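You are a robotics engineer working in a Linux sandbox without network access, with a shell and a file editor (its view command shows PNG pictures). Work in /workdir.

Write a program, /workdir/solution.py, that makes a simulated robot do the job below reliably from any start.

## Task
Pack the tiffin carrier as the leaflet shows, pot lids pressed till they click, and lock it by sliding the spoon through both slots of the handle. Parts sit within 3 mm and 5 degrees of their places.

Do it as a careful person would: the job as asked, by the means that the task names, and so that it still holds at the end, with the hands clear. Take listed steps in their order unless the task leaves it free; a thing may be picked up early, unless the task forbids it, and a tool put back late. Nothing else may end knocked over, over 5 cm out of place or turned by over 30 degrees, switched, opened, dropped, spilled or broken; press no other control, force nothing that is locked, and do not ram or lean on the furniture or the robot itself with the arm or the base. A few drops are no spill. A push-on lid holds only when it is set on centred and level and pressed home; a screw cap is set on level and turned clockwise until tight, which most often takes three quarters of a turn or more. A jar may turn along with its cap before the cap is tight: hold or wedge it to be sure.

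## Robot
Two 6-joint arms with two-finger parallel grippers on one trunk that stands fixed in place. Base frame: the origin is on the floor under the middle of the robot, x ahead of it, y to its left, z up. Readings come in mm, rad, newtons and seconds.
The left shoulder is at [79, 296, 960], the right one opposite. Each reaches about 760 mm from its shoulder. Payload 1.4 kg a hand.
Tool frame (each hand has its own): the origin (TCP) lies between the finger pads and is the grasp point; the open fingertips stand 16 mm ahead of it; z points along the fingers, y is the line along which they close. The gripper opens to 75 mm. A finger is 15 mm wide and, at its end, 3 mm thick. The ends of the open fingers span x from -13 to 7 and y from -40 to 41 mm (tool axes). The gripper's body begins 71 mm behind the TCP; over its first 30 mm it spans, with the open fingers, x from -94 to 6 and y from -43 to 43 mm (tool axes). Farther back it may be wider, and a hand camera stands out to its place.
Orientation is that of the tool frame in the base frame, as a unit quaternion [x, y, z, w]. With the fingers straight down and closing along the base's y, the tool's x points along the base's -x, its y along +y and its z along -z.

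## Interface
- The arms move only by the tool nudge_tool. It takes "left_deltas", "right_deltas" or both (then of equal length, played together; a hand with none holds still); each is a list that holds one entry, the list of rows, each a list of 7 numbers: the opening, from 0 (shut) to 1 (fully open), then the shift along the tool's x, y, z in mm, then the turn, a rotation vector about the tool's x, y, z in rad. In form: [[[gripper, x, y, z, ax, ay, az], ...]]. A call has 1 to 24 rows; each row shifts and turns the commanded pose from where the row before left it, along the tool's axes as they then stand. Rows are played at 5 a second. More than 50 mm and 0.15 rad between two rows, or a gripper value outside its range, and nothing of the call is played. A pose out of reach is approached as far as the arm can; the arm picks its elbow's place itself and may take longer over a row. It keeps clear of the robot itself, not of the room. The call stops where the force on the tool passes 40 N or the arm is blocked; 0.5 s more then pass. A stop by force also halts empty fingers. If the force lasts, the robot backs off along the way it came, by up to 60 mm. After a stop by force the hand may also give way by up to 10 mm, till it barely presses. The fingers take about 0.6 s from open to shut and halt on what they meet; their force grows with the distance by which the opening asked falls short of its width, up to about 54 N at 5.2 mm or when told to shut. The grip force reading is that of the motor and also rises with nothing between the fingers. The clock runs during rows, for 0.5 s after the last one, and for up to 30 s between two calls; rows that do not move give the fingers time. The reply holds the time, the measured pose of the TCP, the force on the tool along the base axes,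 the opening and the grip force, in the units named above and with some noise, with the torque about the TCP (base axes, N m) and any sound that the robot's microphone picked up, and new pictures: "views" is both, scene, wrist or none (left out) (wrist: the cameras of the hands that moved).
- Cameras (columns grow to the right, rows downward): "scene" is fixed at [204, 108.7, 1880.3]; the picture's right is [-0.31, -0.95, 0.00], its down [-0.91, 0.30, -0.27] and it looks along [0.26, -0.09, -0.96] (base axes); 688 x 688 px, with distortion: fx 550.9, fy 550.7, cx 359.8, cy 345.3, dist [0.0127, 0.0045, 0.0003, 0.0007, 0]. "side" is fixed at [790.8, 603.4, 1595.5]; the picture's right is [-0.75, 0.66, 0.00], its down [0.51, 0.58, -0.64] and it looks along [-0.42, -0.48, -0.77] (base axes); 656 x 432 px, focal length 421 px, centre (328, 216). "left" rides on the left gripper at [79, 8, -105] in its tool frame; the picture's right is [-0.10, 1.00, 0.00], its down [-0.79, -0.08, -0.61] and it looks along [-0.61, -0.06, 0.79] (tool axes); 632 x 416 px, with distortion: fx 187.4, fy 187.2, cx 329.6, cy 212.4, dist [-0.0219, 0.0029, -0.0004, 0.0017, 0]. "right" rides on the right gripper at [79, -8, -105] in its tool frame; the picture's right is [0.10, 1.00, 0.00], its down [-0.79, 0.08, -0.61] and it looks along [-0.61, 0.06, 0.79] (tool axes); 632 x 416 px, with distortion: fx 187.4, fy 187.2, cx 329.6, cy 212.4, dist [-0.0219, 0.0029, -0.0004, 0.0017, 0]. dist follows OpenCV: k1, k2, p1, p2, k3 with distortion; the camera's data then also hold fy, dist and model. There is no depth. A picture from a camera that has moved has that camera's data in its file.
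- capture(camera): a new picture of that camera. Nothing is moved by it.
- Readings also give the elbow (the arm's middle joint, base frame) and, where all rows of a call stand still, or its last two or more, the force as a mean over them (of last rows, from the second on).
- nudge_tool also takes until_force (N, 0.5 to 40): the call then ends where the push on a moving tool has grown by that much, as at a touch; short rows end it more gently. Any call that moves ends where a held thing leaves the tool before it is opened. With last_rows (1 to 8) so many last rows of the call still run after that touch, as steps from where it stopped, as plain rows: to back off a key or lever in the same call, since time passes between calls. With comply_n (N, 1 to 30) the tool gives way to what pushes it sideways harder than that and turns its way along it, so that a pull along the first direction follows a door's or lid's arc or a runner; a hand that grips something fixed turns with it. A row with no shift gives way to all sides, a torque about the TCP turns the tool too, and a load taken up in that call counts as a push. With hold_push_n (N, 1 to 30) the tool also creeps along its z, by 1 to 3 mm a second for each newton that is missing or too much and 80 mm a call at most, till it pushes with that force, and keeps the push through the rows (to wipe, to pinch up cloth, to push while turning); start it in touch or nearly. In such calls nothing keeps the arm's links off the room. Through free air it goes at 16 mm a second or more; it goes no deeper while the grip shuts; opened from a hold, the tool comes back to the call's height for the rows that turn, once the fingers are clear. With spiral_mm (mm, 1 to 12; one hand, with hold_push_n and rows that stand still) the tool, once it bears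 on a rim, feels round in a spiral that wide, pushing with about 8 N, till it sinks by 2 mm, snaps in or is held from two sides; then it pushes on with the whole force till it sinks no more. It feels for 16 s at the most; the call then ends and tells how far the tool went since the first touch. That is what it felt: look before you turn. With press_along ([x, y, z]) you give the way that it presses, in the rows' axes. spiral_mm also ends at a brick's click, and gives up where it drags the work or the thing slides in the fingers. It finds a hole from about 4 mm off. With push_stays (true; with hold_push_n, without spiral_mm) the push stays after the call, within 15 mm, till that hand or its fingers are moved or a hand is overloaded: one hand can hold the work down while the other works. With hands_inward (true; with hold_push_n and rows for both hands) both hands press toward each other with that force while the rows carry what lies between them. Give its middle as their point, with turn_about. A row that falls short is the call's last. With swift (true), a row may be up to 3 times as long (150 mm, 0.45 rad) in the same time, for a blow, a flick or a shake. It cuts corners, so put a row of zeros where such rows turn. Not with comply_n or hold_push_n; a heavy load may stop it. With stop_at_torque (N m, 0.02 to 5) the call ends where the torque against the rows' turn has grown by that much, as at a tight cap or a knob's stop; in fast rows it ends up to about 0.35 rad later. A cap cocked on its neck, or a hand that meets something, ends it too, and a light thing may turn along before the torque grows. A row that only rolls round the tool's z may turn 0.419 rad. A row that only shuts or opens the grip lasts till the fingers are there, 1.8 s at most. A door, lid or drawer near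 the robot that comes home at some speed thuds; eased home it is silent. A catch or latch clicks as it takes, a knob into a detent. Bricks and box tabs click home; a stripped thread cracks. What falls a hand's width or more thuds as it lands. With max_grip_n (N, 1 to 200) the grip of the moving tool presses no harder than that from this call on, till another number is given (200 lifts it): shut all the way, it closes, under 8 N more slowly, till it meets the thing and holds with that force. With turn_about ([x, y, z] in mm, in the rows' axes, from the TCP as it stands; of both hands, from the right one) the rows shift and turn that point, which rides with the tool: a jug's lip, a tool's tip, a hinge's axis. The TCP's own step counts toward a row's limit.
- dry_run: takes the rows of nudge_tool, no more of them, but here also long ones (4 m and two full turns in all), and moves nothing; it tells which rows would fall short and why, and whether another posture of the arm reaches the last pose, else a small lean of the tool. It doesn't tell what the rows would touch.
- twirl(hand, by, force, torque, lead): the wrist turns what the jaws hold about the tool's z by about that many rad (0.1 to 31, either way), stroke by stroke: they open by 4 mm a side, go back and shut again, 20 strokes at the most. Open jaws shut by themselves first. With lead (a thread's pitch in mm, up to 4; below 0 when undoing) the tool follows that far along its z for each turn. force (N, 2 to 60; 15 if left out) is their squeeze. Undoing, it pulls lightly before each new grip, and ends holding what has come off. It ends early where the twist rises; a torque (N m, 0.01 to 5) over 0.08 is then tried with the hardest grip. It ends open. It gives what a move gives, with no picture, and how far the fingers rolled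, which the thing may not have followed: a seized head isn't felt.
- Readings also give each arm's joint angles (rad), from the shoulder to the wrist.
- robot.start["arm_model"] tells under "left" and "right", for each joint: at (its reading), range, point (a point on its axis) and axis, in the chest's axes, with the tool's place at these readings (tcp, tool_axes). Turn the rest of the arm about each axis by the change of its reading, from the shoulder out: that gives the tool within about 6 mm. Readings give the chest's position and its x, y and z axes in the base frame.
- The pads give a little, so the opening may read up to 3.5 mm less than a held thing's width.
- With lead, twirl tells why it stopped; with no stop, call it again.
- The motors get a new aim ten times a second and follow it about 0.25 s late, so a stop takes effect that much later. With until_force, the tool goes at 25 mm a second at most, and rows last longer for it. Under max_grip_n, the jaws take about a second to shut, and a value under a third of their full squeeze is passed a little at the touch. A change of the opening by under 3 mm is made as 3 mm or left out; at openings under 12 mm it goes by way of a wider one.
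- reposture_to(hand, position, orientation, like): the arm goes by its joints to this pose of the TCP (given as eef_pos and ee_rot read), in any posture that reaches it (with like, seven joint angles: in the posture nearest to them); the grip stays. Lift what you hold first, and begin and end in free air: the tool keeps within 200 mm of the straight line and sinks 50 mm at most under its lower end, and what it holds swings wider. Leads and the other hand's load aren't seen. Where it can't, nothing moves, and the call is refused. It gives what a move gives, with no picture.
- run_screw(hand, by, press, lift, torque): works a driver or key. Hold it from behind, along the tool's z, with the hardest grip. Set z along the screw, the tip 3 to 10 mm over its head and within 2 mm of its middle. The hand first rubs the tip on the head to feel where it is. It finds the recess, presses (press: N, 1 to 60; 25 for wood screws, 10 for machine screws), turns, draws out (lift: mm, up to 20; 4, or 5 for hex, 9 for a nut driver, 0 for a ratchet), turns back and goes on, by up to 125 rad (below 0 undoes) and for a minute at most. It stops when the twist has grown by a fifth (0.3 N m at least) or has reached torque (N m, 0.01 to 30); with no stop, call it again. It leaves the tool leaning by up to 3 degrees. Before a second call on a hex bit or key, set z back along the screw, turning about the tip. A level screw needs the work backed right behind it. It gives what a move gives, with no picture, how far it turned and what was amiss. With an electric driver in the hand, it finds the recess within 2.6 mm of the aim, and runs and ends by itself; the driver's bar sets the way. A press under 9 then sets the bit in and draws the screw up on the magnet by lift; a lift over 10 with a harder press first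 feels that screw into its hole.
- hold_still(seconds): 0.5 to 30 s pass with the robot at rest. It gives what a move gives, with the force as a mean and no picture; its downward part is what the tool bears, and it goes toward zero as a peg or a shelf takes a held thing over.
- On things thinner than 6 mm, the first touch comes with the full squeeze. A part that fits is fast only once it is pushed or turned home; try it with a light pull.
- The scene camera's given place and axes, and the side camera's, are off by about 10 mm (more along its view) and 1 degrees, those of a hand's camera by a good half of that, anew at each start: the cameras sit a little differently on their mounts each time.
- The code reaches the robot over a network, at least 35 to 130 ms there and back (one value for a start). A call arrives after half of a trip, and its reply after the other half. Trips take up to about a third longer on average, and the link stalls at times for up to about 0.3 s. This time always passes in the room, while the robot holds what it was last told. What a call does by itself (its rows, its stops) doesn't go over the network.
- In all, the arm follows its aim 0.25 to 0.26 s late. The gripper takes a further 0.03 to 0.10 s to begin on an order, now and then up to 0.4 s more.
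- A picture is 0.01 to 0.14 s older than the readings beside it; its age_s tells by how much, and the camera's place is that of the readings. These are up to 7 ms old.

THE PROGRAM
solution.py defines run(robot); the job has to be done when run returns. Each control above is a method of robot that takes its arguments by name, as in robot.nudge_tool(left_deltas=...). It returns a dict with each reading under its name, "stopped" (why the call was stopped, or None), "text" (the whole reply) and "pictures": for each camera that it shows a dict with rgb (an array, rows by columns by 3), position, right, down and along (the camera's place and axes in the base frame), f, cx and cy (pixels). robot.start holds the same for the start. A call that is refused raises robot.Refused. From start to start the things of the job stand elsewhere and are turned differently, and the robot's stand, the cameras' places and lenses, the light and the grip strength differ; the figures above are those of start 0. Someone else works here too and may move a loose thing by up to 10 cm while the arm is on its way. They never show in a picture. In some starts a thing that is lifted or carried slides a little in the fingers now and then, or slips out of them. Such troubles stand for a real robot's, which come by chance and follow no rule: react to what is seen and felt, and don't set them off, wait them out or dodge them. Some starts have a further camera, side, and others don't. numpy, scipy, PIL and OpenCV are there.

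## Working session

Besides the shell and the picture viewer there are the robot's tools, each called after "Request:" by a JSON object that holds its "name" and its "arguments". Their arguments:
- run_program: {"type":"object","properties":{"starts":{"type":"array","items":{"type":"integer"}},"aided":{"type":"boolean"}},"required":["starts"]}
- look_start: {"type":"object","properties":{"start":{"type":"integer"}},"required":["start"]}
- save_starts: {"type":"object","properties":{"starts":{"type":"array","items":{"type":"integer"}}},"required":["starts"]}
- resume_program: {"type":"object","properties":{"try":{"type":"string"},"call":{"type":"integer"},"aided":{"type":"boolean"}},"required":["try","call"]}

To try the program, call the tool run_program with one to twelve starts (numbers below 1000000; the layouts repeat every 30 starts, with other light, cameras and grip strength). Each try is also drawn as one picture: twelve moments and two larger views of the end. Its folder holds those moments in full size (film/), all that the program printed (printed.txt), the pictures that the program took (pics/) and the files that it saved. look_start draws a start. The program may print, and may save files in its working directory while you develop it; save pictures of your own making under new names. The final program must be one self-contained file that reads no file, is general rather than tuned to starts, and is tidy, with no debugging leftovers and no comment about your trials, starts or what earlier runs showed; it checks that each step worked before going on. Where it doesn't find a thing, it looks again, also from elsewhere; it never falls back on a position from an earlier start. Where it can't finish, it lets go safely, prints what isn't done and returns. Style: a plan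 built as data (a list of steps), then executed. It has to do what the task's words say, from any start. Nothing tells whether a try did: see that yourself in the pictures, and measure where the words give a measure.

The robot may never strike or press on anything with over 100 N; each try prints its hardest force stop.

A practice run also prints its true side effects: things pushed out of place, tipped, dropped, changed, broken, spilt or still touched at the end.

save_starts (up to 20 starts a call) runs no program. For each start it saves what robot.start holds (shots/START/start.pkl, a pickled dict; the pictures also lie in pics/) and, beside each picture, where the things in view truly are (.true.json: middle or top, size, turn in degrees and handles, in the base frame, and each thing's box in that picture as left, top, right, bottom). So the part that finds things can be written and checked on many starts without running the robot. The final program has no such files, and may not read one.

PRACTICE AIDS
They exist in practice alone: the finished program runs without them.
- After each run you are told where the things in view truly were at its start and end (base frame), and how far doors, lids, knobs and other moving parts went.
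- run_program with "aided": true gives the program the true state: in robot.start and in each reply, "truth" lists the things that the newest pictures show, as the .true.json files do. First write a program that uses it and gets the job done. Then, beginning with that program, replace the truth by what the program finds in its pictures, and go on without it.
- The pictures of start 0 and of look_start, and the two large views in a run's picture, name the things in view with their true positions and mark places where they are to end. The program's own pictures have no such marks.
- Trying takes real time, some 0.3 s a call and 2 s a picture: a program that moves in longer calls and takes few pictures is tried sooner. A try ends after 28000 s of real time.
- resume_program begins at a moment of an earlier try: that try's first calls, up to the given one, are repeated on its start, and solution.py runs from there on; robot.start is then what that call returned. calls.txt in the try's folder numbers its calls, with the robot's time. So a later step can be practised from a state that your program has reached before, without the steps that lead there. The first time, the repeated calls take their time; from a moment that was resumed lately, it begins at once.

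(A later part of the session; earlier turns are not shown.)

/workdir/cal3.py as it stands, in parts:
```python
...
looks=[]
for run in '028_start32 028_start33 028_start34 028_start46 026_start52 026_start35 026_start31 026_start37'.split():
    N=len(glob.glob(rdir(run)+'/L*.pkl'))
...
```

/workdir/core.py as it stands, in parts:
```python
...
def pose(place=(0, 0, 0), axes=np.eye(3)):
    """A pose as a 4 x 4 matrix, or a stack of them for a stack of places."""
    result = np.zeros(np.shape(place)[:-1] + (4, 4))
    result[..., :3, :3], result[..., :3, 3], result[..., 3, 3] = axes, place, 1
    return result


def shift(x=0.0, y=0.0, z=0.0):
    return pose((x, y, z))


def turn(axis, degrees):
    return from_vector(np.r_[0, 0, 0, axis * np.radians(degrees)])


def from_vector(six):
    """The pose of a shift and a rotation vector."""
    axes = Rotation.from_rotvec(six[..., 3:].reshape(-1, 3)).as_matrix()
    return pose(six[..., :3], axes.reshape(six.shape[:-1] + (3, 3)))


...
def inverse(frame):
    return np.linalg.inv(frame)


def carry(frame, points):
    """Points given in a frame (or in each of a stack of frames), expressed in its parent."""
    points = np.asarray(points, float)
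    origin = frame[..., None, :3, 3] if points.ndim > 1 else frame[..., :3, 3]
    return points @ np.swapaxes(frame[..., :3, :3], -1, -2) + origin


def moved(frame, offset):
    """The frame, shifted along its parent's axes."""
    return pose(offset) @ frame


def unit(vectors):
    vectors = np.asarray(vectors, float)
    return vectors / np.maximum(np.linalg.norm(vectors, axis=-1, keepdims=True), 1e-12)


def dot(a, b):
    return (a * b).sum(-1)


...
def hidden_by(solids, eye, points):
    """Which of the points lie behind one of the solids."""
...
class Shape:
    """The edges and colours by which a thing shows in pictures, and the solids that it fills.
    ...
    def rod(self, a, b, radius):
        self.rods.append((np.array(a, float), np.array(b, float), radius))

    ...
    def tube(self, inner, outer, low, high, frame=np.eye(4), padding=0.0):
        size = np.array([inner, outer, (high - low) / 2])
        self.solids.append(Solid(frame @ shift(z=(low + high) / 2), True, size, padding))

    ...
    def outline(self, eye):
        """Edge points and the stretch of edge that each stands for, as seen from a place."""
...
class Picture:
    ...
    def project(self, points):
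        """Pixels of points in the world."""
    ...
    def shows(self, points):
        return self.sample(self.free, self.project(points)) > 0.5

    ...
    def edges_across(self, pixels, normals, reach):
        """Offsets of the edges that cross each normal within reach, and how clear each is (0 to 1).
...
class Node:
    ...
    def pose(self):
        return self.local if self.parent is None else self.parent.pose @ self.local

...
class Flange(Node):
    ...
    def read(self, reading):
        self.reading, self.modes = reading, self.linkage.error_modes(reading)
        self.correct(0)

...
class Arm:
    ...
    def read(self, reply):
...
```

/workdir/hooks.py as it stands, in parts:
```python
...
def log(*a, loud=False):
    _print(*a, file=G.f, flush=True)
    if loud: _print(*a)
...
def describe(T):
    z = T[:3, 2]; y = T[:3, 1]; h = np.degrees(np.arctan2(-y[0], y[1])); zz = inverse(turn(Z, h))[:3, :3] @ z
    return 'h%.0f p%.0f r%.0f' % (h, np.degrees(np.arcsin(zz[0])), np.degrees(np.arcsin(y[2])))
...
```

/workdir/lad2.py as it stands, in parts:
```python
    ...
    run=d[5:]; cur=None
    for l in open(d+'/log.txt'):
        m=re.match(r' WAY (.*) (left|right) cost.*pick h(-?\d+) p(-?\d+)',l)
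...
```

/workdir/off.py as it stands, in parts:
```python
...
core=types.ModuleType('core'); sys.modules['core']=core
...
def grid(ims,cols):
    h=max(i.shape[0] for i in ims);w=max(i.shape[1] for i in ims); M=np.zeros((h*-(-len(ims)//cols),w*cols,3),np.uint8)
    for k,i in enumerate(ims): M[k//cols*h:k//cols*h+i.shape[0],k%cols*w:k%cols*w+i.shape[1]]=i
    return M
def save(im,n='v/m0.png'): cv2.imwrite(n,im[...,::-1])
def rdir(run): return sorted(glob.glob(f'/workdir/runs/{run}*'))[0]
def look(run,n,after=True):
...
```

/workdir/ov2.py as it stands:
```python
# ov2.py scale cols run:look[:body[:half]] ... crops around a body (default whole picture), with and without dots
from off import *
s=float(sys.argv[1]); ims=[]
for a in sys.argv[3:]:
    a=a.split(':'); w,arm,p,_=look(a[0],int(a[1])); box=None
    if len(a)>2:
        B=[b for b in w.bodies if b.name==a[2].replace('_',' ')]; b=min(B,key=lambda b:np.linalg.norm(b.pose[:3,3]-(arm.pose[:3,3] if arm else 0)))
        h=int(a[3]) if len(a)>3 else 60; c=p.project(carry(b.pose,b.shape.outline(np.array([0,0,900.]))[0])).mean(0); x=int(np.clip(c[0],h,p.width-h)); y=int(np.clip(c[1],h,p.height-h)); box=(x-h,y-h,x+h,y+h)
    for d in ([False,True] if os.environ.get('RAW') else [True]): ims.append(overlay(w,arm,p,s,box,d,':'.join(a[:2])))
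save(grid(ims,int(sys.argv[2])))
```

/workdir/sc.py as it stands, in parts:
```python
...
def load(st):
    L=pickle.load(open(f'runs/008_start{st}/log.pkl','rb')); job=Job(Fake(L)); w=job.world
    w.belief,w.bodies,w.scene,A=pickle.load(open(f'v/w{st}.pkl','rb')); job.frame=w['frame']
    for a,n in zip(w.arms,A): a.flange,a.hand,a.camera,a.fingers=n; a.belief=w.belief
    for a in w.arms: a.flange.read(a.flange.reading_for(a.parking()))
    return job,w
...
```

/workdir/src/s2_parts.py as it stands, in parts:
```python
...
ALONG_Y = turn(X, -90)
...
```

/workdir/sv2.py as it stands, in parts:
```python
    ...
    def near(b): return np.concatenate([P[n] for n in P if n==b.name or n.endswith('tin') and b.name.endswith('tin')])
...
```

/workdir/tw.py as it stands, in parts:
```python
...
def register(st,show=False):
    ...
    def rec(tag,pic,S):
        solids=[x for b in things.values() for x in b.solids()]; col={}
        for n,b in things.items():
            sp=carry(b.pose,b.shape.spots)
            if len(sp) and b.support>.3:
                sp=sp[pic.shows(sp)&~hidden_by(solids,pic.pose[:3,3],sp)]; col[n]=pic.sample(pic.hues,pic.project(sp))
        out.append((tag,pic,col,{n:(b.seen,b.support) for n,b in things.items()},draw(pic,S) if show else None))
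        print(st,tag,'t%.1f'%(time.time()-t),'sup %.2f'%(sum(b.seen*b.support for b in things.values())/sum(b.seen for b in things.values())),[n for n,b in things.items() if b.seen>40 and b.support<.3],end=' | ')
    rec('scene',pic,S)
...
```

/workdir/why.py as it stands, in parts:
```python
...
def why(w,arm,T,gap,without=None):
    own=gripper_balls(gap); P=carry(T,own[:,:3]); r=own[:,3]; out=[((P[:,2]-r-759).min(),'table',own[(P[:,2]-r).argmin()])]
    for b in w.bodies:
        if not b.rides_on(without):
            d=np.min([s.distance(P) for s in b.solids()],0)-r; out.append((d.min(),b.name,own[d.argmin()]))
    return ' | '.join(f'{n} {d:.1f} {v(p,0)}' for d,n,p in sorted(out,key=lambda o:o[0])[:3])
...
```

```bash
cd /workdir && export OMP_NUM_THREADS=1; cat > t.py <<'EOF'
from off import *
from scipy.optimize import minimize
print=core._print
def model(sx,sz):
    s=Shape(); s.rod((0,-32,0),(0,32,0),10.35*sx)
    for k in -1,1: s.circle(shift(0,k*34.3)@ALONG_Y,10.25*sz,sx/sz); s.circle(shift(0,k*36.6)@ALONG_Y,5.45*sz,sx/sz)
    s.tube(0,9.9*min(sx,sz),-32.5,32.5,ALONG_Y); return s
ims=[]
for run in '028_start32 028_start33 028_start34 028_start46'.split():
    log_=open(rdir(run)+'/log.txt').read(); prev=None
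    for n in range(90,len(glob.glob(rdir(run)+'/P*.pkl'))):
        w0,a0,_,_=look(run,n,False)
        if not a0 or not a0.load or a0.load.name!='roll': prev=None; continue
        if prev: continue
        prev=1; k=w0.bodies.index(a0.load); w,arm,p,truth=look(run,n); b=w.bodies[k]; F0=b.pose@shift(z=10.3); E=p.pose[:3,3]
        loc=inverse(arm.pose)@F0; ang=np.degrees(np.arcsin(loc[1,2]/np.hypot(loc[1,0],loc[1,2])))*np.sign(loc[1,0]); F0=F0@turn(Y,ang)
        x=np.zeros(7); sig=np.r_[1.5,1.5,1.5,.03,.03,.2,.2]
        def pts(x,keep=None):
            F=F0@from_vector(np.r_[x[:3],x[3],0,x[4]]); s=model(.93+x[5],1.03+x[6]); e=carry(inverse(F),E); P,S=s.outline(e)
            if keep is None: keep=~hidden_by(s.solids,e,P)&p.shows(carry(F,P))
            return p.project(carry(F,P))[keep],p.project(carry(F,P+S))[keep],keep
        class Fix(Shape):
            pass
        cnt=[]
        def circle(self,frame,radius,stretch=1.):
            a=(np.arange(32)+.5)*2*np.pi/32; c,s_=np.cos(a),np.sin(a); sc=[radius*stretch,radius,0]
            self.points=np.r_[self.points,carry(frame,np.c_[c,s_,c]*sc)]; self.spans=np.r_[self.spans,np.c_[-s_,c,c]*sc*2*np.pi/32@frame[:3,:3].T]
        Shape.circle=circle
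        for s in 2,2,1.5,1.2,1,1,.8,.8,.7,.7,.7:
            u,u2,keep=pts(x); t=u2-u; nr=unit(t[:,::-1]*[1,-1]); wt=np.minimum(np.linalg.norm(t,axis=1)/3,1)
            J=np.stack([dot(pts(x+1e-3*e,keep)[0]-u,nr)*1e3 for e in np.eye(7)],1)
            off,cl=p.edges_across(u,nr,int(2.5*s+1)); near=cl*np.exp(-.5*(off/s)**2); tot=near.sum(1); tr=wt*np.minimum(tot,1)*tot/(tot+.15)
            A=J.T*tr@J*3+np.diag(1/sig**2); x+=np.linalg.solve(A,3*J.T@(tr*dot(near,off)/np.maximum(tot,1e-9))-x/sig**2)
        sgn=np.sign(carry(inverse(F0),E)[1])
        print(run,n,'gap',arm.gap,'F',arm.squeeze,'sx %.3f sz %.3f'%(.93+x[5],1.03+x[6]),'shift',x[:3]*[sgn,sgn,1],'sd',np.sqrt(np.diag(np.linalg.inv(A)))[:3].round(1),'sup %.2f'%(tr.sum()/wt.sum()))
        c=p.project(F0[:3,3]).astype(int)+[0,-8]; h=45; im=cv2.resize(np.ascontiguousarray(p.rgb[c[1]-h:c[1]+h,c[0]-h:c[0]+h]),None,fx=4,fy=4,interpolation=cv2.INTER_CUBIC)
        for q in (pts(x)[0]-c+h+.5)*4-.5: cv2.circle(im,(int(q[0]*16),int(q[1]*16)),14,(0,255,0),-1,cv2.LINE_AA,4)
        ims.append(im[::-1,::-1])
save(grid(ims,5))
EOF
python3 t.py
```

```text
028_start32 101 gap 19.0 F 2.1 sx 0.916 sz 0.991 shift [ 0.4  1.2 -0.3] sd [0.4 1.2 0.7] sup 0.53
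028_start32 108 gap 18.0 F 4.7 sx 1.006 sz 1.003 shift [-0.7 -0.5  0.7] sd [0.2 1.2 0.8] sup 0.38
028_start32 116 gap 18.7 F 4.4 sx 0.885 sz 0.982 shift [0.6 0.3 0.1] sd [0.3 1.1 0.9] sup 0.40
028_start33 111 gap 17.9 F 4.9 sx 0.877 sz 0.997 shift [0.3 0.  0. ] sd [0.2 1.4 0.5] sup 0.59
028_start33 117 gap 18.5 F 4.7 sx 0.881 sz 1.011 shift [ 0.3 -0.2  0.5] sd [0.2 1.4 0.5] sup 0.46
028_start33 130 gap 17.6 F 8.1 sx 0.849 sz 0.895 shift [0.4 0.  0.1] sd [0.3 1.4 0.5] sup 0.37
028_start34 109 gap 18.9 F 3.2 sx 0.915 sz 1.008 shift [0.1 0.5 0.1] sd [0.4 1.2 0.8] sup 0.50
028_start34 116 gap 18.2 F 4.7 sx 0.893 sz 1.017 shift [ 0.2  0.2 -0.2] sd [0.2 1.2 0.9] sup 0.51
028_start34 125 gap 18.9 F 3.6 sx 0.898 sz 1.008 shift [ 0.1  0.2 -0.1] sd [0.3 1.2 0.9] sup 0.39
028_start46 105 gap 19.0 F 2.5 sx 0.917 sz 0.996 shift [-0.   0.1  0.5] sd [0.4 1.3 0.6] sup 0.52
028_start46 111 gap 18.2 F 4.6 sx 0.895 sz 1.022 shift [ 0.2  0.1 -0. ] sd [0.2 1.3 0.7] sup 0.56
028_start46 121 gap 18.2 F 4.5 sx 0.893 sz 1.005 shift [ 0.5 -0.6  1. ] sd [0.2 1.3 0.7] sup 0.51
```

View /workdir/v/m0.png

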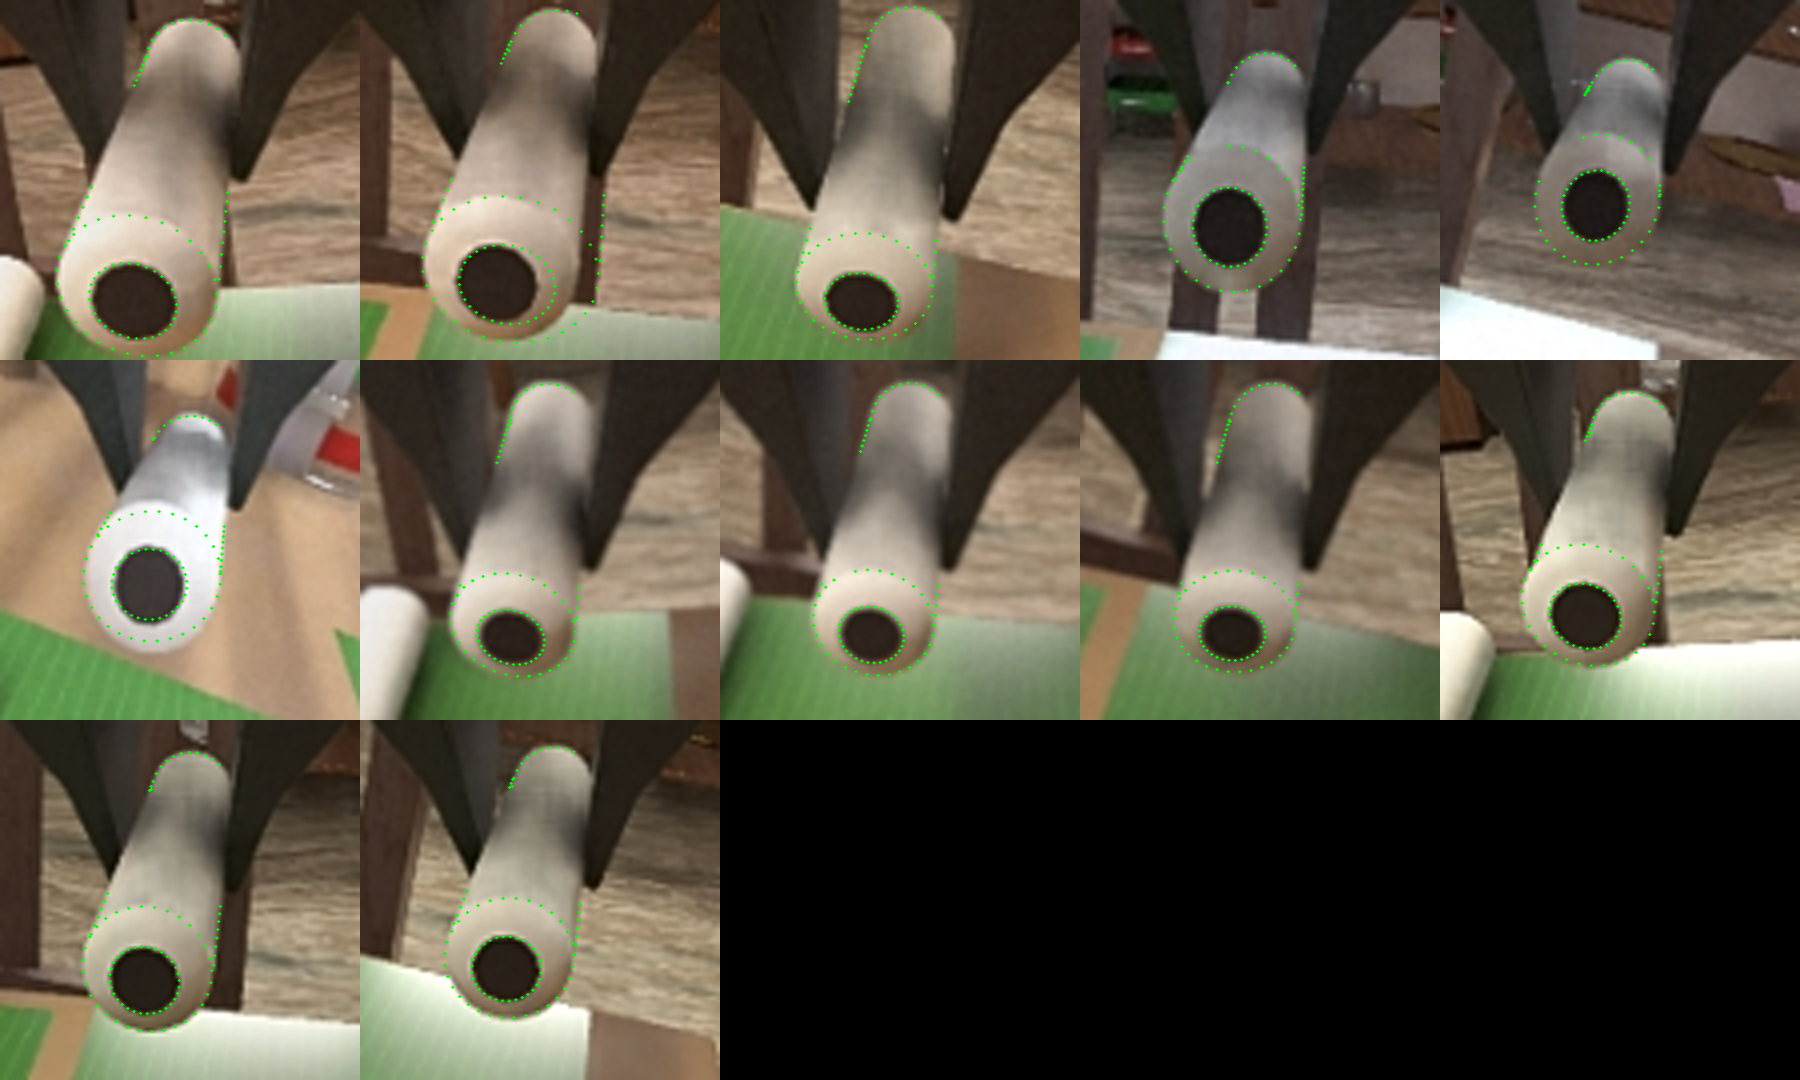

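```bash
cd /workdir; grep -hE "max_grip_n" runs/02[468]*/log.txt | grep -E "g(1[6-9]|20)\.[0-9]/" | grep -v "/0 " | sed -E 's/.*(g[0-9.]+\/[0-9]+)(.*)/\1\2/' | cut -c1-150 | sort | uniq -c | head -50
```

```text
      2 g16.6/1    {'max_grip_n': 3}
      2 g16.8/1    {'max_grip_n': 3}
      5 g16.8/54    {'max_grip_n': 200.0}
      1 g16.8/56    {'max_grip_n': 200.0}
      1 g16.8/57    {'max_grip_n': 200.0}
      1 g16.9/54    {'max_grip_n': 200.0}
      1 g16.9/55    {'max_grip_n': 200.0}
      1 g16.9/57    {'max_grip_n': 200.0}
      1 g16.9/59    {'max_grip_n': 200.0}
      1 g17.0/52    {'max_grip_n': 200.0}
      1 g17.0/53    {'max_grip_n': 200.0}
      1 g17.0/56    {'max_grip_n': 200.0}
      1 g17.1/51    {'max_grip_n': 200.0}
      1 g17.1/57    {'max_grip_n': 200.0}
      1 g17.1/8    {'max_grip_n': 3}
      1 g17.2/52    {'max_grip_n': 200.0}
      1 g17.2/57    {'max_grip_n': 200.0}
      1 g17.6/5    {'max_grip_n': 3}
      1 g17.6/7    {'max_grip_n': 3}
      1 g17.6/8  STOP the right arm was stopped: stopped in row 1 (right hand): the held thing left the tool; the commanded pose is now the measured one  {'ma
      1 g17.7/2  STOP the right arm was stopped: stopped in row 2 (right hand): the held thing left the tool; the commanded pose is now the measured one  {'ma
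      2 g17.7/7  STOP the right arm was stopped: stopped in row 2 (right hand): the held thing left the tool; the commanded pose is now the measured one  {'ma
      1 g17.8/6    {'max_grip_n': 3}
      1 g17.9/4  STOP the right arm was stopped: stopped in row 1 (right hand): the held thing left the tool; the commanded pose is now the measured one  {'ma
      1 g17.9/5  STOP the right arm was stopped: stopped in row 2 (right hand): the held thing left the tool; the commanded pose is now the measured one  {'ma
      1 g17.9/6  STOP the right arm was stopped: stopped in row 2 (right hand): the held thing left the tool; the commanded pose is now the measured one  {'ma
      1 g18.0/4  STOP the right arm was stopped: stopped in row 2 (right hand): the held thing left the tool; the commanded pose is now the measured one  {'ma
      2 g18.0/5    {'max_grip_n': 3}
      2 g18.1/4    {'max_grip_n': 3}
      1 g18.2/4    {'max_grip_n': 200.0}
      1 g18.2/4  STOP the right arm was stopped: stopped in row 2 (right hand): the held thing left the tool; the commanded pose is now the measured one  {'ma
      1 g18.2/5  STOP the right arm was stopped: stopped in row 2 (right hand): the held thing left the tool; the commanded pose is now the measured one  {'ma
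      1 g18.3/3    {'max_grip_n': 3}
      1 g18.5/3    {'max_grip_n': 3}
      1 g18.5/4  STOP the right arm was stopped: stopped in row 2 (right hand): the held thing left the tool; the commanded pose is now the measured one  {'ma
      1 g18.6/4    {'max_grip_n': 3}
      1 g18.6/5    {'max_grip_n': 3}
      1 g18.7/14  STOP the right arm was stopped: stopped in row 2 (right hand): the held thing left the tool; the commanded pose is now the measured one  {'m
      1 g18.7/3    {'max_grip_n': 3}
      1 g18.7/4    {'max_grip_n': 200.0}
      2 g18.8/3    {'max_grip_n': 3}
      1 g18.9/3    {'max_grip_n': 200.0}
      2 g18.9/3    {'max_grip_n': 3}
      1 g18.9/4    {'max_grip_n': 200.0}
      1 g19.0/2    {'max_grip_n': 200.0}
      1 g19.0/4    {'max_grip_n': 3}
      1 g19.2/3    {'max_grip_n': 200.0}
      1 g19.4/3    {'max_grip_n': 3}
      2 g19.5/3    {'max_grip_n': 3}
      1 g19.6/2    {'max_grip_n': 3}
```

```bash
cd /workdir && python3 lg.py 028_start33 19 19 | cut -c1-200 | head -50; grep -v REHE /tmp/a.txt | tail -n +47 | grep -E "START|orange|white|roll|frame"
```

```text
STEP 19 roll call 486
WAY roll right cost 36.1 drop 8 from [ 436.5 -355.   759.1] pick h90 p30 r-30 put h75 p30 r-30 grip [-6.3  7.7 21.1]
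c487 r14 [401.8 -348.3 826.7] lag [0.8 0.9 1.5] 0.3 F [-2 2 1] g25.5
c488 r1 [401.5 -348.7 826.6] lag [1.1 1.3 1.6] 0.3 F [-2 0 0] g32.5
LOOK 125 c489 r h[-0.3 0.2 -0.2] fg0.59  | roll 223 s0.55 d[0.8 0.7 0 0 0 -0.2]
c490 r2 [416.5 -347.2 805.5] lag [0.5 -0.1 0.2] 0.4 F [-2 1 1] g32.5
c491 r3 [435.3 -344.2 784.1] lag [-3.7 -2.4 -3.2] 1.3 F [-5 -3 11] g32.2
c492 r1 [435.4 -345.2 784.2] lag [-6.8 -3.2 -6.0] 2.4 F [-1 0 10] g32.2
c493 r1 [436.1 -343.8 785.7] lag [0.2 -1.0 0.7] 0.4 F [3 -1 -2] g32.5
creep -> [-5.1 -3.0 -5.5] [-1.2 0.9 0.9] SHORT
!! roll: the fingers came down on the roll
c494 r2 [420.6 -344.9 807.2] lag [0 0 1.7] 0.4 F [1 0 -2] g32.5
c495 r2 [404.1 -345.7 828.3] lag [-0.3 -1.0 1.4] 0.3 F [1 0 -1] g32.5
c496 r21 [143.3 -504.1 1010] lag [-1.9 -0.8 0.6] 0.6 F [-1 3 -2] g32.5
locate ['roll'] 1
LOOK 126 c497 scene  | roll 96 s0.46 d[-0.1 0.1 0 0 0 -1.6]
c498 r8 [355.2 -341.5 1008.8] lag [0.6 -1.4 1.2] 0.2 F [-2 1 -1] g32.5
LOOK 127 c499 r h[0.4 0.6 -0.4] fg0.57  | roll 89 s0.38 d[0 -0.3 0 0 0 -0.4]
c500 r8 [141.3 -504.0 1007.9] lag [-0.3 -1.7 2.0] 0.3 F [0 0 1] g32.5
WAY roll right cost 24.9 drop 8 from [ 439.9 -354.2  759. ] pick h88 p40 r-20 put h75 p40 r-20 grip [-4.   5.6 21.2]
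c501 r21 [418.0 -350 833.3] lag [-0.7 1.1 0.3] 0.5 F [-2 0 1] g32.5
c502 r1 [418.1 -349.7 833.4] lag [-0.8 0.8 0.2] 0.5 F [-1 0 1] g32.5
LOOK 128 c503 r h[0.2 -0.2 -0.1] fg0.62  | roll 214 s0.55 d[0.3 1.4 0 0 0 -1.0]
c504 r1 [417.9 -347.2 831.9] lag [-0.4 1.1 1.0] 0.1 F [2 -1 -1] g32.5
LOOK 129 c505 r h[0 0.1 0.1] fg0.61  | roll 219 s0.54 d[0 -1.0 0 0 0 -0.2]
c506 r2 [428.3 -347.6 806.2] lag [-1.5 0.7 0.8] 0.1 F [2 -1 1] g32.5
c507 r2 [436.4 -346.4 782.0] lag [-0.9 -0.9 -0.9] 0.4 F [-2 1 6] g32.5
c508 r1 [436.5 -346.6 781.7] lag [-0.9 -1.9 -1.9] 1.1 F [-3 -0 7] g32.5
c509 r1 [436.7 -346.4 781.9] lag [-1.0 -3.1 -3.1] 1.5 F [-0 -2 7] g32.5
c510 r1 [436.8 -346.4 781.7] lag [-1.2 -4.3 -4.1] 1.7 F [-1 -0 8] g32.5
c511 r2 [438.4 -346.3 781.6] lag [-2.8 -4.3 -4.0] 2.1 F [-0 -1 2] g17.6  STOP the right arm was stopped: stopped in row 1 (right hand): the held thing left the tool; the commanded pose is now the meas
time_s: 891.5
left_eef_pos: [162.0, 509.8, 1008.2]
left_ee_rot: [-0.563, 0.826, 006, 009]
left_wrist_force: [-0.1, 0, 0]
left_mean force: [09, 02, -0.16]
left_ft_torque: [01, 01, 02]
left_finger_gap: 16.5
left_finger_force: 0.1
left_joint angles: [-1.131, 042, 0, 1.674, 1.447, 1.569, 065]
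left_elbow: [73.0, 328.0, 1223.9]
right_eef_pos: [449.3, -329.7, 780.8]
right_ee_rot: [0.684, -0.618, -0.114, -0.371]
right_wrist_force: [-0.1, -1.1, 1.7]
right_mean force: [-1.57, 01, 4.81]
right_ft_torque: [02, 01, 02]
right_finger_gap: 17.6
right_finger_force: 7.9
right_joint angles: [-0.305, 0.576, 0, 2.053, 0.382, 0.784, -1.923]
right_elbow: [216.1, -348.7, 1181.9]
START 29 [605 -5]
   frame l c5 d0 h1 p50 r0 r32 c11 > h-17 p50 r0 r44 c25.0 [25, 25] [25]
   orange  r c17 d24 h-0 p40 r-5 r76 c6 > h63 p40 r-5 r24 c3.4 [9, 24, 20] [23, 10]
   orange  r c26 d29 h0 p50 r-5 r60 c6 > h-27 p50 r-5 r25 c2.8 [9, 15] [19, 7]
   white l r c19 d24 h-10 p40 r5 r67 c6 > h-17 p40 r5 r16 c3.1 [7, 25] [13, 25, 12]
   white l r c16 d20 h-10 p35 r0 r27 c6 > h-17 p35 r0 r20 c2.9 [11, 16, 25] [25, 12]
   roll r c15 d8 h-90 p40 r10 r37 c5 > h73 p40 r10 r13 c4.2 [25] [25, 16]
   roll r c10 d8 h-90 p40 r-10 r35 c5 > h73 p40 r-10 r29 c4.2 [6, 14] [25, 24]
   roll r c11 d8 h-90 p40 r-10 r30 c5 > h73 p40 r-10 r17 c4.2 [17, 25] [25, 17]
START 13 [582 -93]
   frame r c2 d0 h-0 p40 r-0 r33 c11 > h-18 p40 r-0 r47 c25.0 [25] [25]
```

```bash
cd /workdir && export OMP_NUM_THREADS=1; python3 ov2.py 1.45 2 028_start33:80 028_start33:81 028_start33:86 028_start33:87; cat > t.py <<'EOF'
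from why import *
import off
for n,down in (81,9),(87,8):
    w,arm,p,_=off.look('028_start33',n); T=arm.pose
    lad=min([b for b in w.bodies if 'laddoo' in b.name],key=lambda b:np.linalg.norm(b.pose[:3,3]-T[:3,3]))
    for d in 0,down: print(n,d,describe(T),why(w,arm,moved(T,-d*Z),arm.gap,lad))
EOF
python3 t.py
```

```text
81 0 h63 p44 r-5 frame 4.6 [20 0 -120 7] | divider 9.6 [6 -20 16 1] | green tin 14.8 [-6 20 12 2]
81 9 h63 p44 r-5 divider 3.7 [6 -20 12 2] | frame 4.6 [20 0 -120 7] | green tin 13.4 [-14 21 4 2]
87 0 h-15 p50 r-6 green tin 5.7 [5 -21 4 2] | divider 8.4 [6 20 16 1] | frame 8.7 [-70 -35 -75 14]
87 8 h-15 p50 r-6 divider 2.5 [6 20 8 2] | green tin 2.5 [5 -22 -8 3] | frame 5.4 [-70 -35 -75 14]
```

View /workdir/v/m0.png

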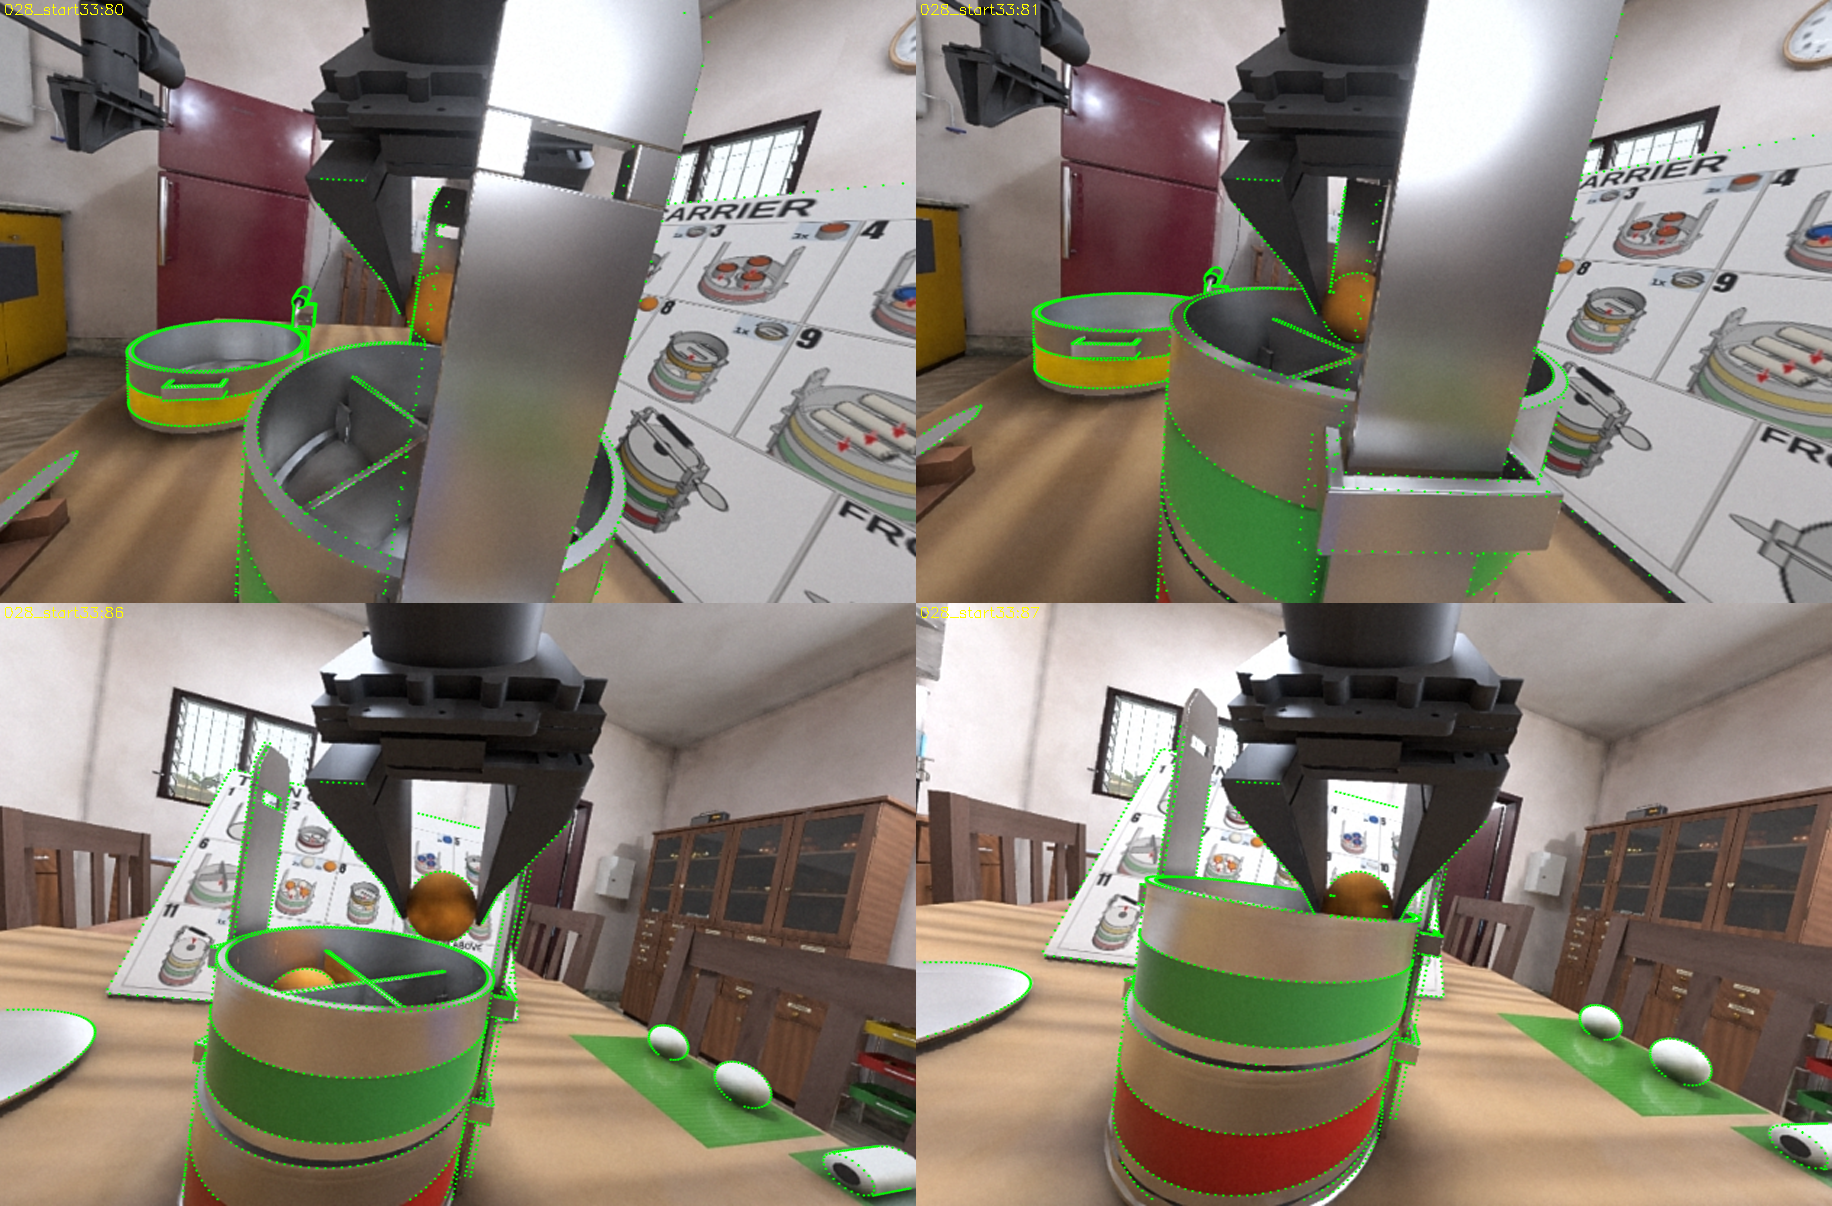

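```bash
cd /workdir && export OMP_NUM_THREADS=1; python3 lad.py "orange laddoo" 026 024 025| cut -c1-100; for r in 026_start31 026_start33 026_start39 026_start43; do echo $r; python3 lg.py $r 12 13 | grep -E "T\[|WAY|frame" | cut -c1-150 | grep -vE "T\[[0-9]+ -[234][0-9][0-9] "; done
```

```text
024:0 o r d24 h60 p41 r-10 [ 0 35] pre 2.9 0.2 post 2.9 0.2 tilt 1
024:0 o r d24 h-10 p51 r-9 [  0 -35] pre 1.8 -0.3 post 1.8 -0.3 tilt 1
024:13 o r d24 h58 p49 r-10 [ 0 35] pre 1.4 -0.5 post 1.3 -0.5 tilt 1
024:13 o r d24 h-11 p30 r-11 [  0 -35] pre 0.8 0.3 post 1.7 1.4 tilt 1
024:2 o r d24 h37 p41 r-10 [ 0 35] pre 0.3 0.2 post 0.4 0.3 tilt 1
024:2 o r d24 h68 p0 r-11 [  0 -35] pre -0.4 -0.0 post -0.4 -0.0 tilt 1
024:22 o r d24 h80 p49 r-11 [ 0 35] pre 1.0 0.2 post 1.0 0.2 tilt 1
024:22 o r d24 h-40 p51 r10 [  0 -35] pre 1.5 1.3 post 1.5 1.3 tilt 1
024:3 o r d24 h68 p44 r-10 [ 0 35] pre 0.4 -1.7 post -0.9 -1.2 tilt 5
024:3 o r d24 h-21 p50 r-6 [  0 -35] pre -1.2 2.9 post -2.0 -0.7 tilt 5
024:9 o r d24 h37 p49 r-10 [ 0 35] pre 1.5 1.3 post 1.7 -0.0 tilt 1
024:9 o r d24 h-14 p49 r-11 [  0 -35] pre 1.1 1.6 post -0.8 -7.1 tilt 1
026:31 o r d24 h59 p50 r-10 [ 0 35] pre -0.7 -0.5 post 0.1 0.0 tilt 0
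026:31 o r d24 h-21 p40 r-10 [  0 -35] pre 0.0 -0.1 post 0.0 -0.1 tilt 0
026:33 o r d24 h75 p49 r-10 [ 0 35] pre 1.2 -0.1 post 1.2 -0.1 tilt 1
026:33 o r d24 h-5 p50 r-11 [  0 -35] pre 2.5 1.1 post 2.5 0.1 tilt 1
026:35 o r d24 h67 p41 r-11 [ 0 35] pre -1.4 0.4 post -0.4 0.7 tilt 1
026:35 o r d24 h108 p0 r-11 [  0 -35] pre 0.1 0.1 post 0.1 0.0 tilt 1
026:37 o r d24 h59 p50 r-11 [ 0 35] pre 1.1 1.4 post 1.1 1.5 tilt 1
026:37 o r d24 h-12 p41 r-10 [  0 -35] pre -0.2 -0.7 post -0.4 0.3 tilt 1
026:43 o r d24 h70 p47 r-11 [ 0 35] pre -0.5 -0.1 post -0.1 -1.0 tilt 3
026:43 o r d20 h-10 p30 r-13 [  0 -35] pre 0.2 -0.5 post 0.7 -9.5 tilt 2
026:52 o r d24 h70 p50 r-11 [ 0 35] pre -1.9 -0.7 post -2.2 0.3 tilt 1
026:52 o r d24 h1 p40 r-11 [  0 -35] pre 0.0 1.0 post 0.0 2.0 tilt 1
[0.47 0.25 0.49 0.19] [1.21 0.93 1.29 0.77] [0.47 0.98]
026_start31
WAY orange laddoo right cost 17.8 drop 24 from [ 581.1 -363.7  759. ] pick h-10 p50 r-10 put h59 p50 r-10 grip [-8.2  1.5 26.4]
c341 r25 [580.1 -21.2 906.8] lag [1.7 -1.0 2.1] 0.5 F [-3 -1 -0] g36.5 T[570 -20 899 y70 t1]
LOOK 71 c342 r h[0.2 -0.4 -0.4] fg0.54  | frame 452 s0.43 d[0.2 -1.2 -0.1 0.1 0.1 0.1] | orange laddoo 36 s0.23 d[0 0.1 0 0 0 0]
c343 r3 [579.0 -20.7 878.1] lag [2.5 -0.1 1.1] 0.2 F [0 0 0] g36.5 T[569 -18 870 y70 t0]
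c344 r1 [579.7 -20.5 877.2] lag [2.4 -0.1 1.8] 0.4 F [-3 -2 0] g36.5 T[570 -18 869 y70 t1]
c346 r1 [580.3 -20.4 867.2] lag [2.2 0.4 1.0] 0.7 F [0 0 0] g36.5 T[570 -18 859 y70 t0]
FRAME [570.9 -47.6 758.5 0.1 0.1 158.6] | divider [-1.3 -2.5 58.0 -0.6 -0.2 -179.3] T[558 -50 835 y-110 t0] | orange laddoo [-0.6 -36.5 58.2 0.1 0.1 -
WAY orange laddoo right cost 17.6 drop 24 from [ 651.  -364.3  758.9] pick h10 p40 r-10 put h-21 p40 r-10 grip [-6.6  1.8 27.7]
c357 r11 [446.2 -86.5 910.2] lag [1.9 -0.3 1.9] 0.3 F [-1 -1 -0] g35.7 T[438 -91 901 y-9 t1]
c358 r4 [499.9 -80.1 910.1] lag [2.4 -1.3 0.9] 0.4 F [-2 -2 -2] g35.7 T[492 -85 901 y-20 t1]
c359 r4 [554.4 -74.9 908.6] lag [2.5 -1.5 1.2] 0.4 F [-5 -3 -0] g35.7 T[546 -81 900 y-32 t1]
LOOK 77 c360 r h[-0.2 0.4 -0.8] fg0.64  | frame 766 s0.46 d[-0.5 1.7 0 0 -0.1 0] | orange laddoo 90 s0.47 d[-0.1 0.1 -0.2 0 0 0]
c361 r1 [555.3 -76.4 909.0] lag [1.9 -2.1 1.1] 0.4 F [4 4 0] g35.7 T[547 -83 899 y-32 t1]
c362 r3 [553.8 -77.8 878.9] lag [3.1 -1.2 1.1] 0.4 F [-1 0 1] g35.7 T[545 -84 870 y-32 t2]
c363 r1 [554.6 -77.9 877.6] lag [3.0 -0.4 2.5] 0.4 F [-3 -3 -1] g35.7 T[546 -84 868 y-32 t1]
c364 r1 [555.4 -76.9 879.8] lag [2.4 -0.8 1.1] 0.3 F [-4 -2 -1] g35.7 T[547 -83 870 y-32 t1]
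c366 r1 [554.6 -77.3 869.7] lag [2.9 -0.7 -0.3] 0.1 F [-1 0 0] g35.7 T[546 -83 860 y-32 t1]
FRAME [570.5 -48.9 758.6 0.2 0 158.8] | orange laddoo [-1.0 -37.3 58.1 0.2 0.1 -99.7] T[570 -17 835 y70 t0] | orange laddoo [-0.5 33.2 59.0 0.2 -0.6 -
026_start33
WAY orange laddoo right cost 19.5 drop 24 from [ 560.9 -281.2  758.9] pick h-0 p50 r-10 put h75 p49 r-10 grip [-8.2  1.5 26.4]
c398 r19 [553.7 45.2 908.4] lag [0.9 0.3 -0.8] 0.2 F [-5 -4 -1] g36.7 T[567 69 900 y74 t1]
c400 r3 [554.3 43.9 878.0] lag [0.6 0.7 -0.7] 0.4 F [0 0 1] g36.7 T[568 68 870 y74 t1]
c402 r1 [553.3 43.4 866.9] lag [0.9 0.7 -0.6] 0.5 F [2 1 0] g36.7 T[567 67 858 y74 t1]
LOOK 88 c405 r h[0.7 -0.2 0.4] fg0.63  | frame 677 s0.37 d[-0.7 2.1 0 0 -0.1 0.3] | orange laddoo 45 s0.44 d[1.2 -0.1 0.1 0 0 0]
FRAME [558.1 17.0 759.6 -0.1 0 3.6] | divider [-0.1 2.6 58.0 -0.7 0.8 0.8] T[569 32 836 y4 t1] | orange laddoo [0.4 37.7 57.1 0.1 1.1 71.3] T[567 67 8
WAY orange laddoo right cost 18.2 drop 24 from [ 630.8 -281.1  758.8] pick h0 p50 r-10 put h-5 p50 r-11 grip [-8.2  1.5 26.4]
c415 r16 [553.4 -14.5 908.9] lag [1.3 1.9 -0.8] 0.6 F [-4 -4 -0] g36.7 T[574 -3 901 y-5 t1]
LOOK 91 c416 r h[-0.9 -0.1 -0.1] fg0.62  | green tin 1308 s0.47 d[1.0 0.9 -0.2 0 -0.1 -0.1] | frame 792 s0.25 d[1.5 -0.2 0 0.2 -0.1 -0.1] | orange lad
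c417 r3 [553.7 -14.8 878.7] lag [1.5 1.5 -0.7] 0.6 F [2 3 -0] g36.7 T[574 -3 870 y-5 t1]
c419 r1 [554.2 -14.2 868.7] lag [1.5 0.7 -1.4] 0.4 F [-1 -1 -0] g36.7 T[573 -2 861 y-5 t1]
c420 r1 [554.9 -16.0 867.5] lag [0.8 1.8 -0.6] 0.5 F [2 1 0] g36.7 T[574 -3 859 y-5 t1]
c421 r1 [554.3 -15.2 866.9] lag [0.9 1.6 0.3] 0.4 F [1 -0 0] g36.7 T[574 -3 859 y-5 t1]
FRAME [559.8 17.7 759.7 0 0 3.5] | orange laddoo [-0.3 36.1 57.3 0.3 1.2 71.0] T[567 67 835 y74 t1] | orange laddoo [0 -35.0 56.7 -1.0 0.8 -8.8] T[574
026_start39
026_start43
WAY orange laddoo right cost 17.9 drop 24 from [ 553.2 -431.4  759. ] pick h0 p50 r-10 put h70 p47 r-11 grip [-8.2  1.5 26.4]
c315 r19 [540.9 -101.5 909.0] lag [2.5 0.3 -0.8] 0.1 F [-4 -0 -1] g37.3 T[557 -80 901 y69 t2]
c317 r1 [543.0 -100.9 909.9] lag [2.1 -0.6 -1.8] 0.3 F [-2 -1 -0] g37.3 T[560 -80 901 y69 t3]
c318 r3 [543.2 -103.2 878.9] lag [2.3 0.1 -1.8] 0.3 F [0 -1 1] g37.3 T[559 -81 870 y69 t3]
c320 r1 [543.6 -104.3 866.6] lag [2.3 0.7 -0.9] 0.3 F [1 0 -1] g37.3 T[560 -83 858 y69 t3]
LOOK 74 c323 r h[0.7 -0.2 0.7] fg0.51  | frame 530 s0.33 d[0.6 -1.7 0 0 0 0.7] | orange laddoo 48 s0.15 d[0.8 -0.4 0.1 0 0 0]
FRAME [539.4 -129.9 758.2 0.2 0.2 169.9] | divider [-1.0 0.4 61.0 1.0 -3.9 179.4] T[554 -117 838 y-10 t3] | orange laddoo [-2.3 -36.4 58.4 1.3 2.4 -10
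WAY orange laddoo right cost 17.1 drop 20 from [ 623.1 -432.2  758.8] pick h10 p30 r-10 put h-10 p30 r-13 grip [-4.7  1.9 28.7]
c331 r18 [529.8 -160.4 914.2] lag [1.6 1.0 -0.7] 0.2 F [-5 -2 -1] g36.8 T[547 -147 906 y-21 t2]
LOOK 77 c332 r h[-0.2 0.7 -0.5] fg0.60  | frame 915 s0.39 d[-0.6 1.7 0 -0.1 0.1 -0.5] | orange laddoo 93 s0.46 d[-0.1 0.1 0.1 0 0 0]
c333 r1 [530.9 -160.1 913.8] lag [1.2 -0.7 -1.2] 0.5 F [-2 -1 -1] g36.8 T[548 -148 905 y-21 t2]
c334 r3 [531.1 -162.8 883.3] lag [0.9 -0.1 -1.5] 0.4 F [0 0 1] g36.8 T[549 -151 874 y-22 t2]
c336 r2 [530.3 -163.4 866.9] lag [1.6 0.4 -0.4] 0.4 F [4 2 -0] g36.8 T[548 -152 858 y-22 t2]
FRAME [539.6 -130.8 758.2 0 0 169.4] | orange laddoo [-3.0 -34.9 58.6 1.3 2.5 -100.2] T[561 -82 836 y69 t3] | orange laddoo [-1.1 36.0 61.2 0.8 -4.0 1
```

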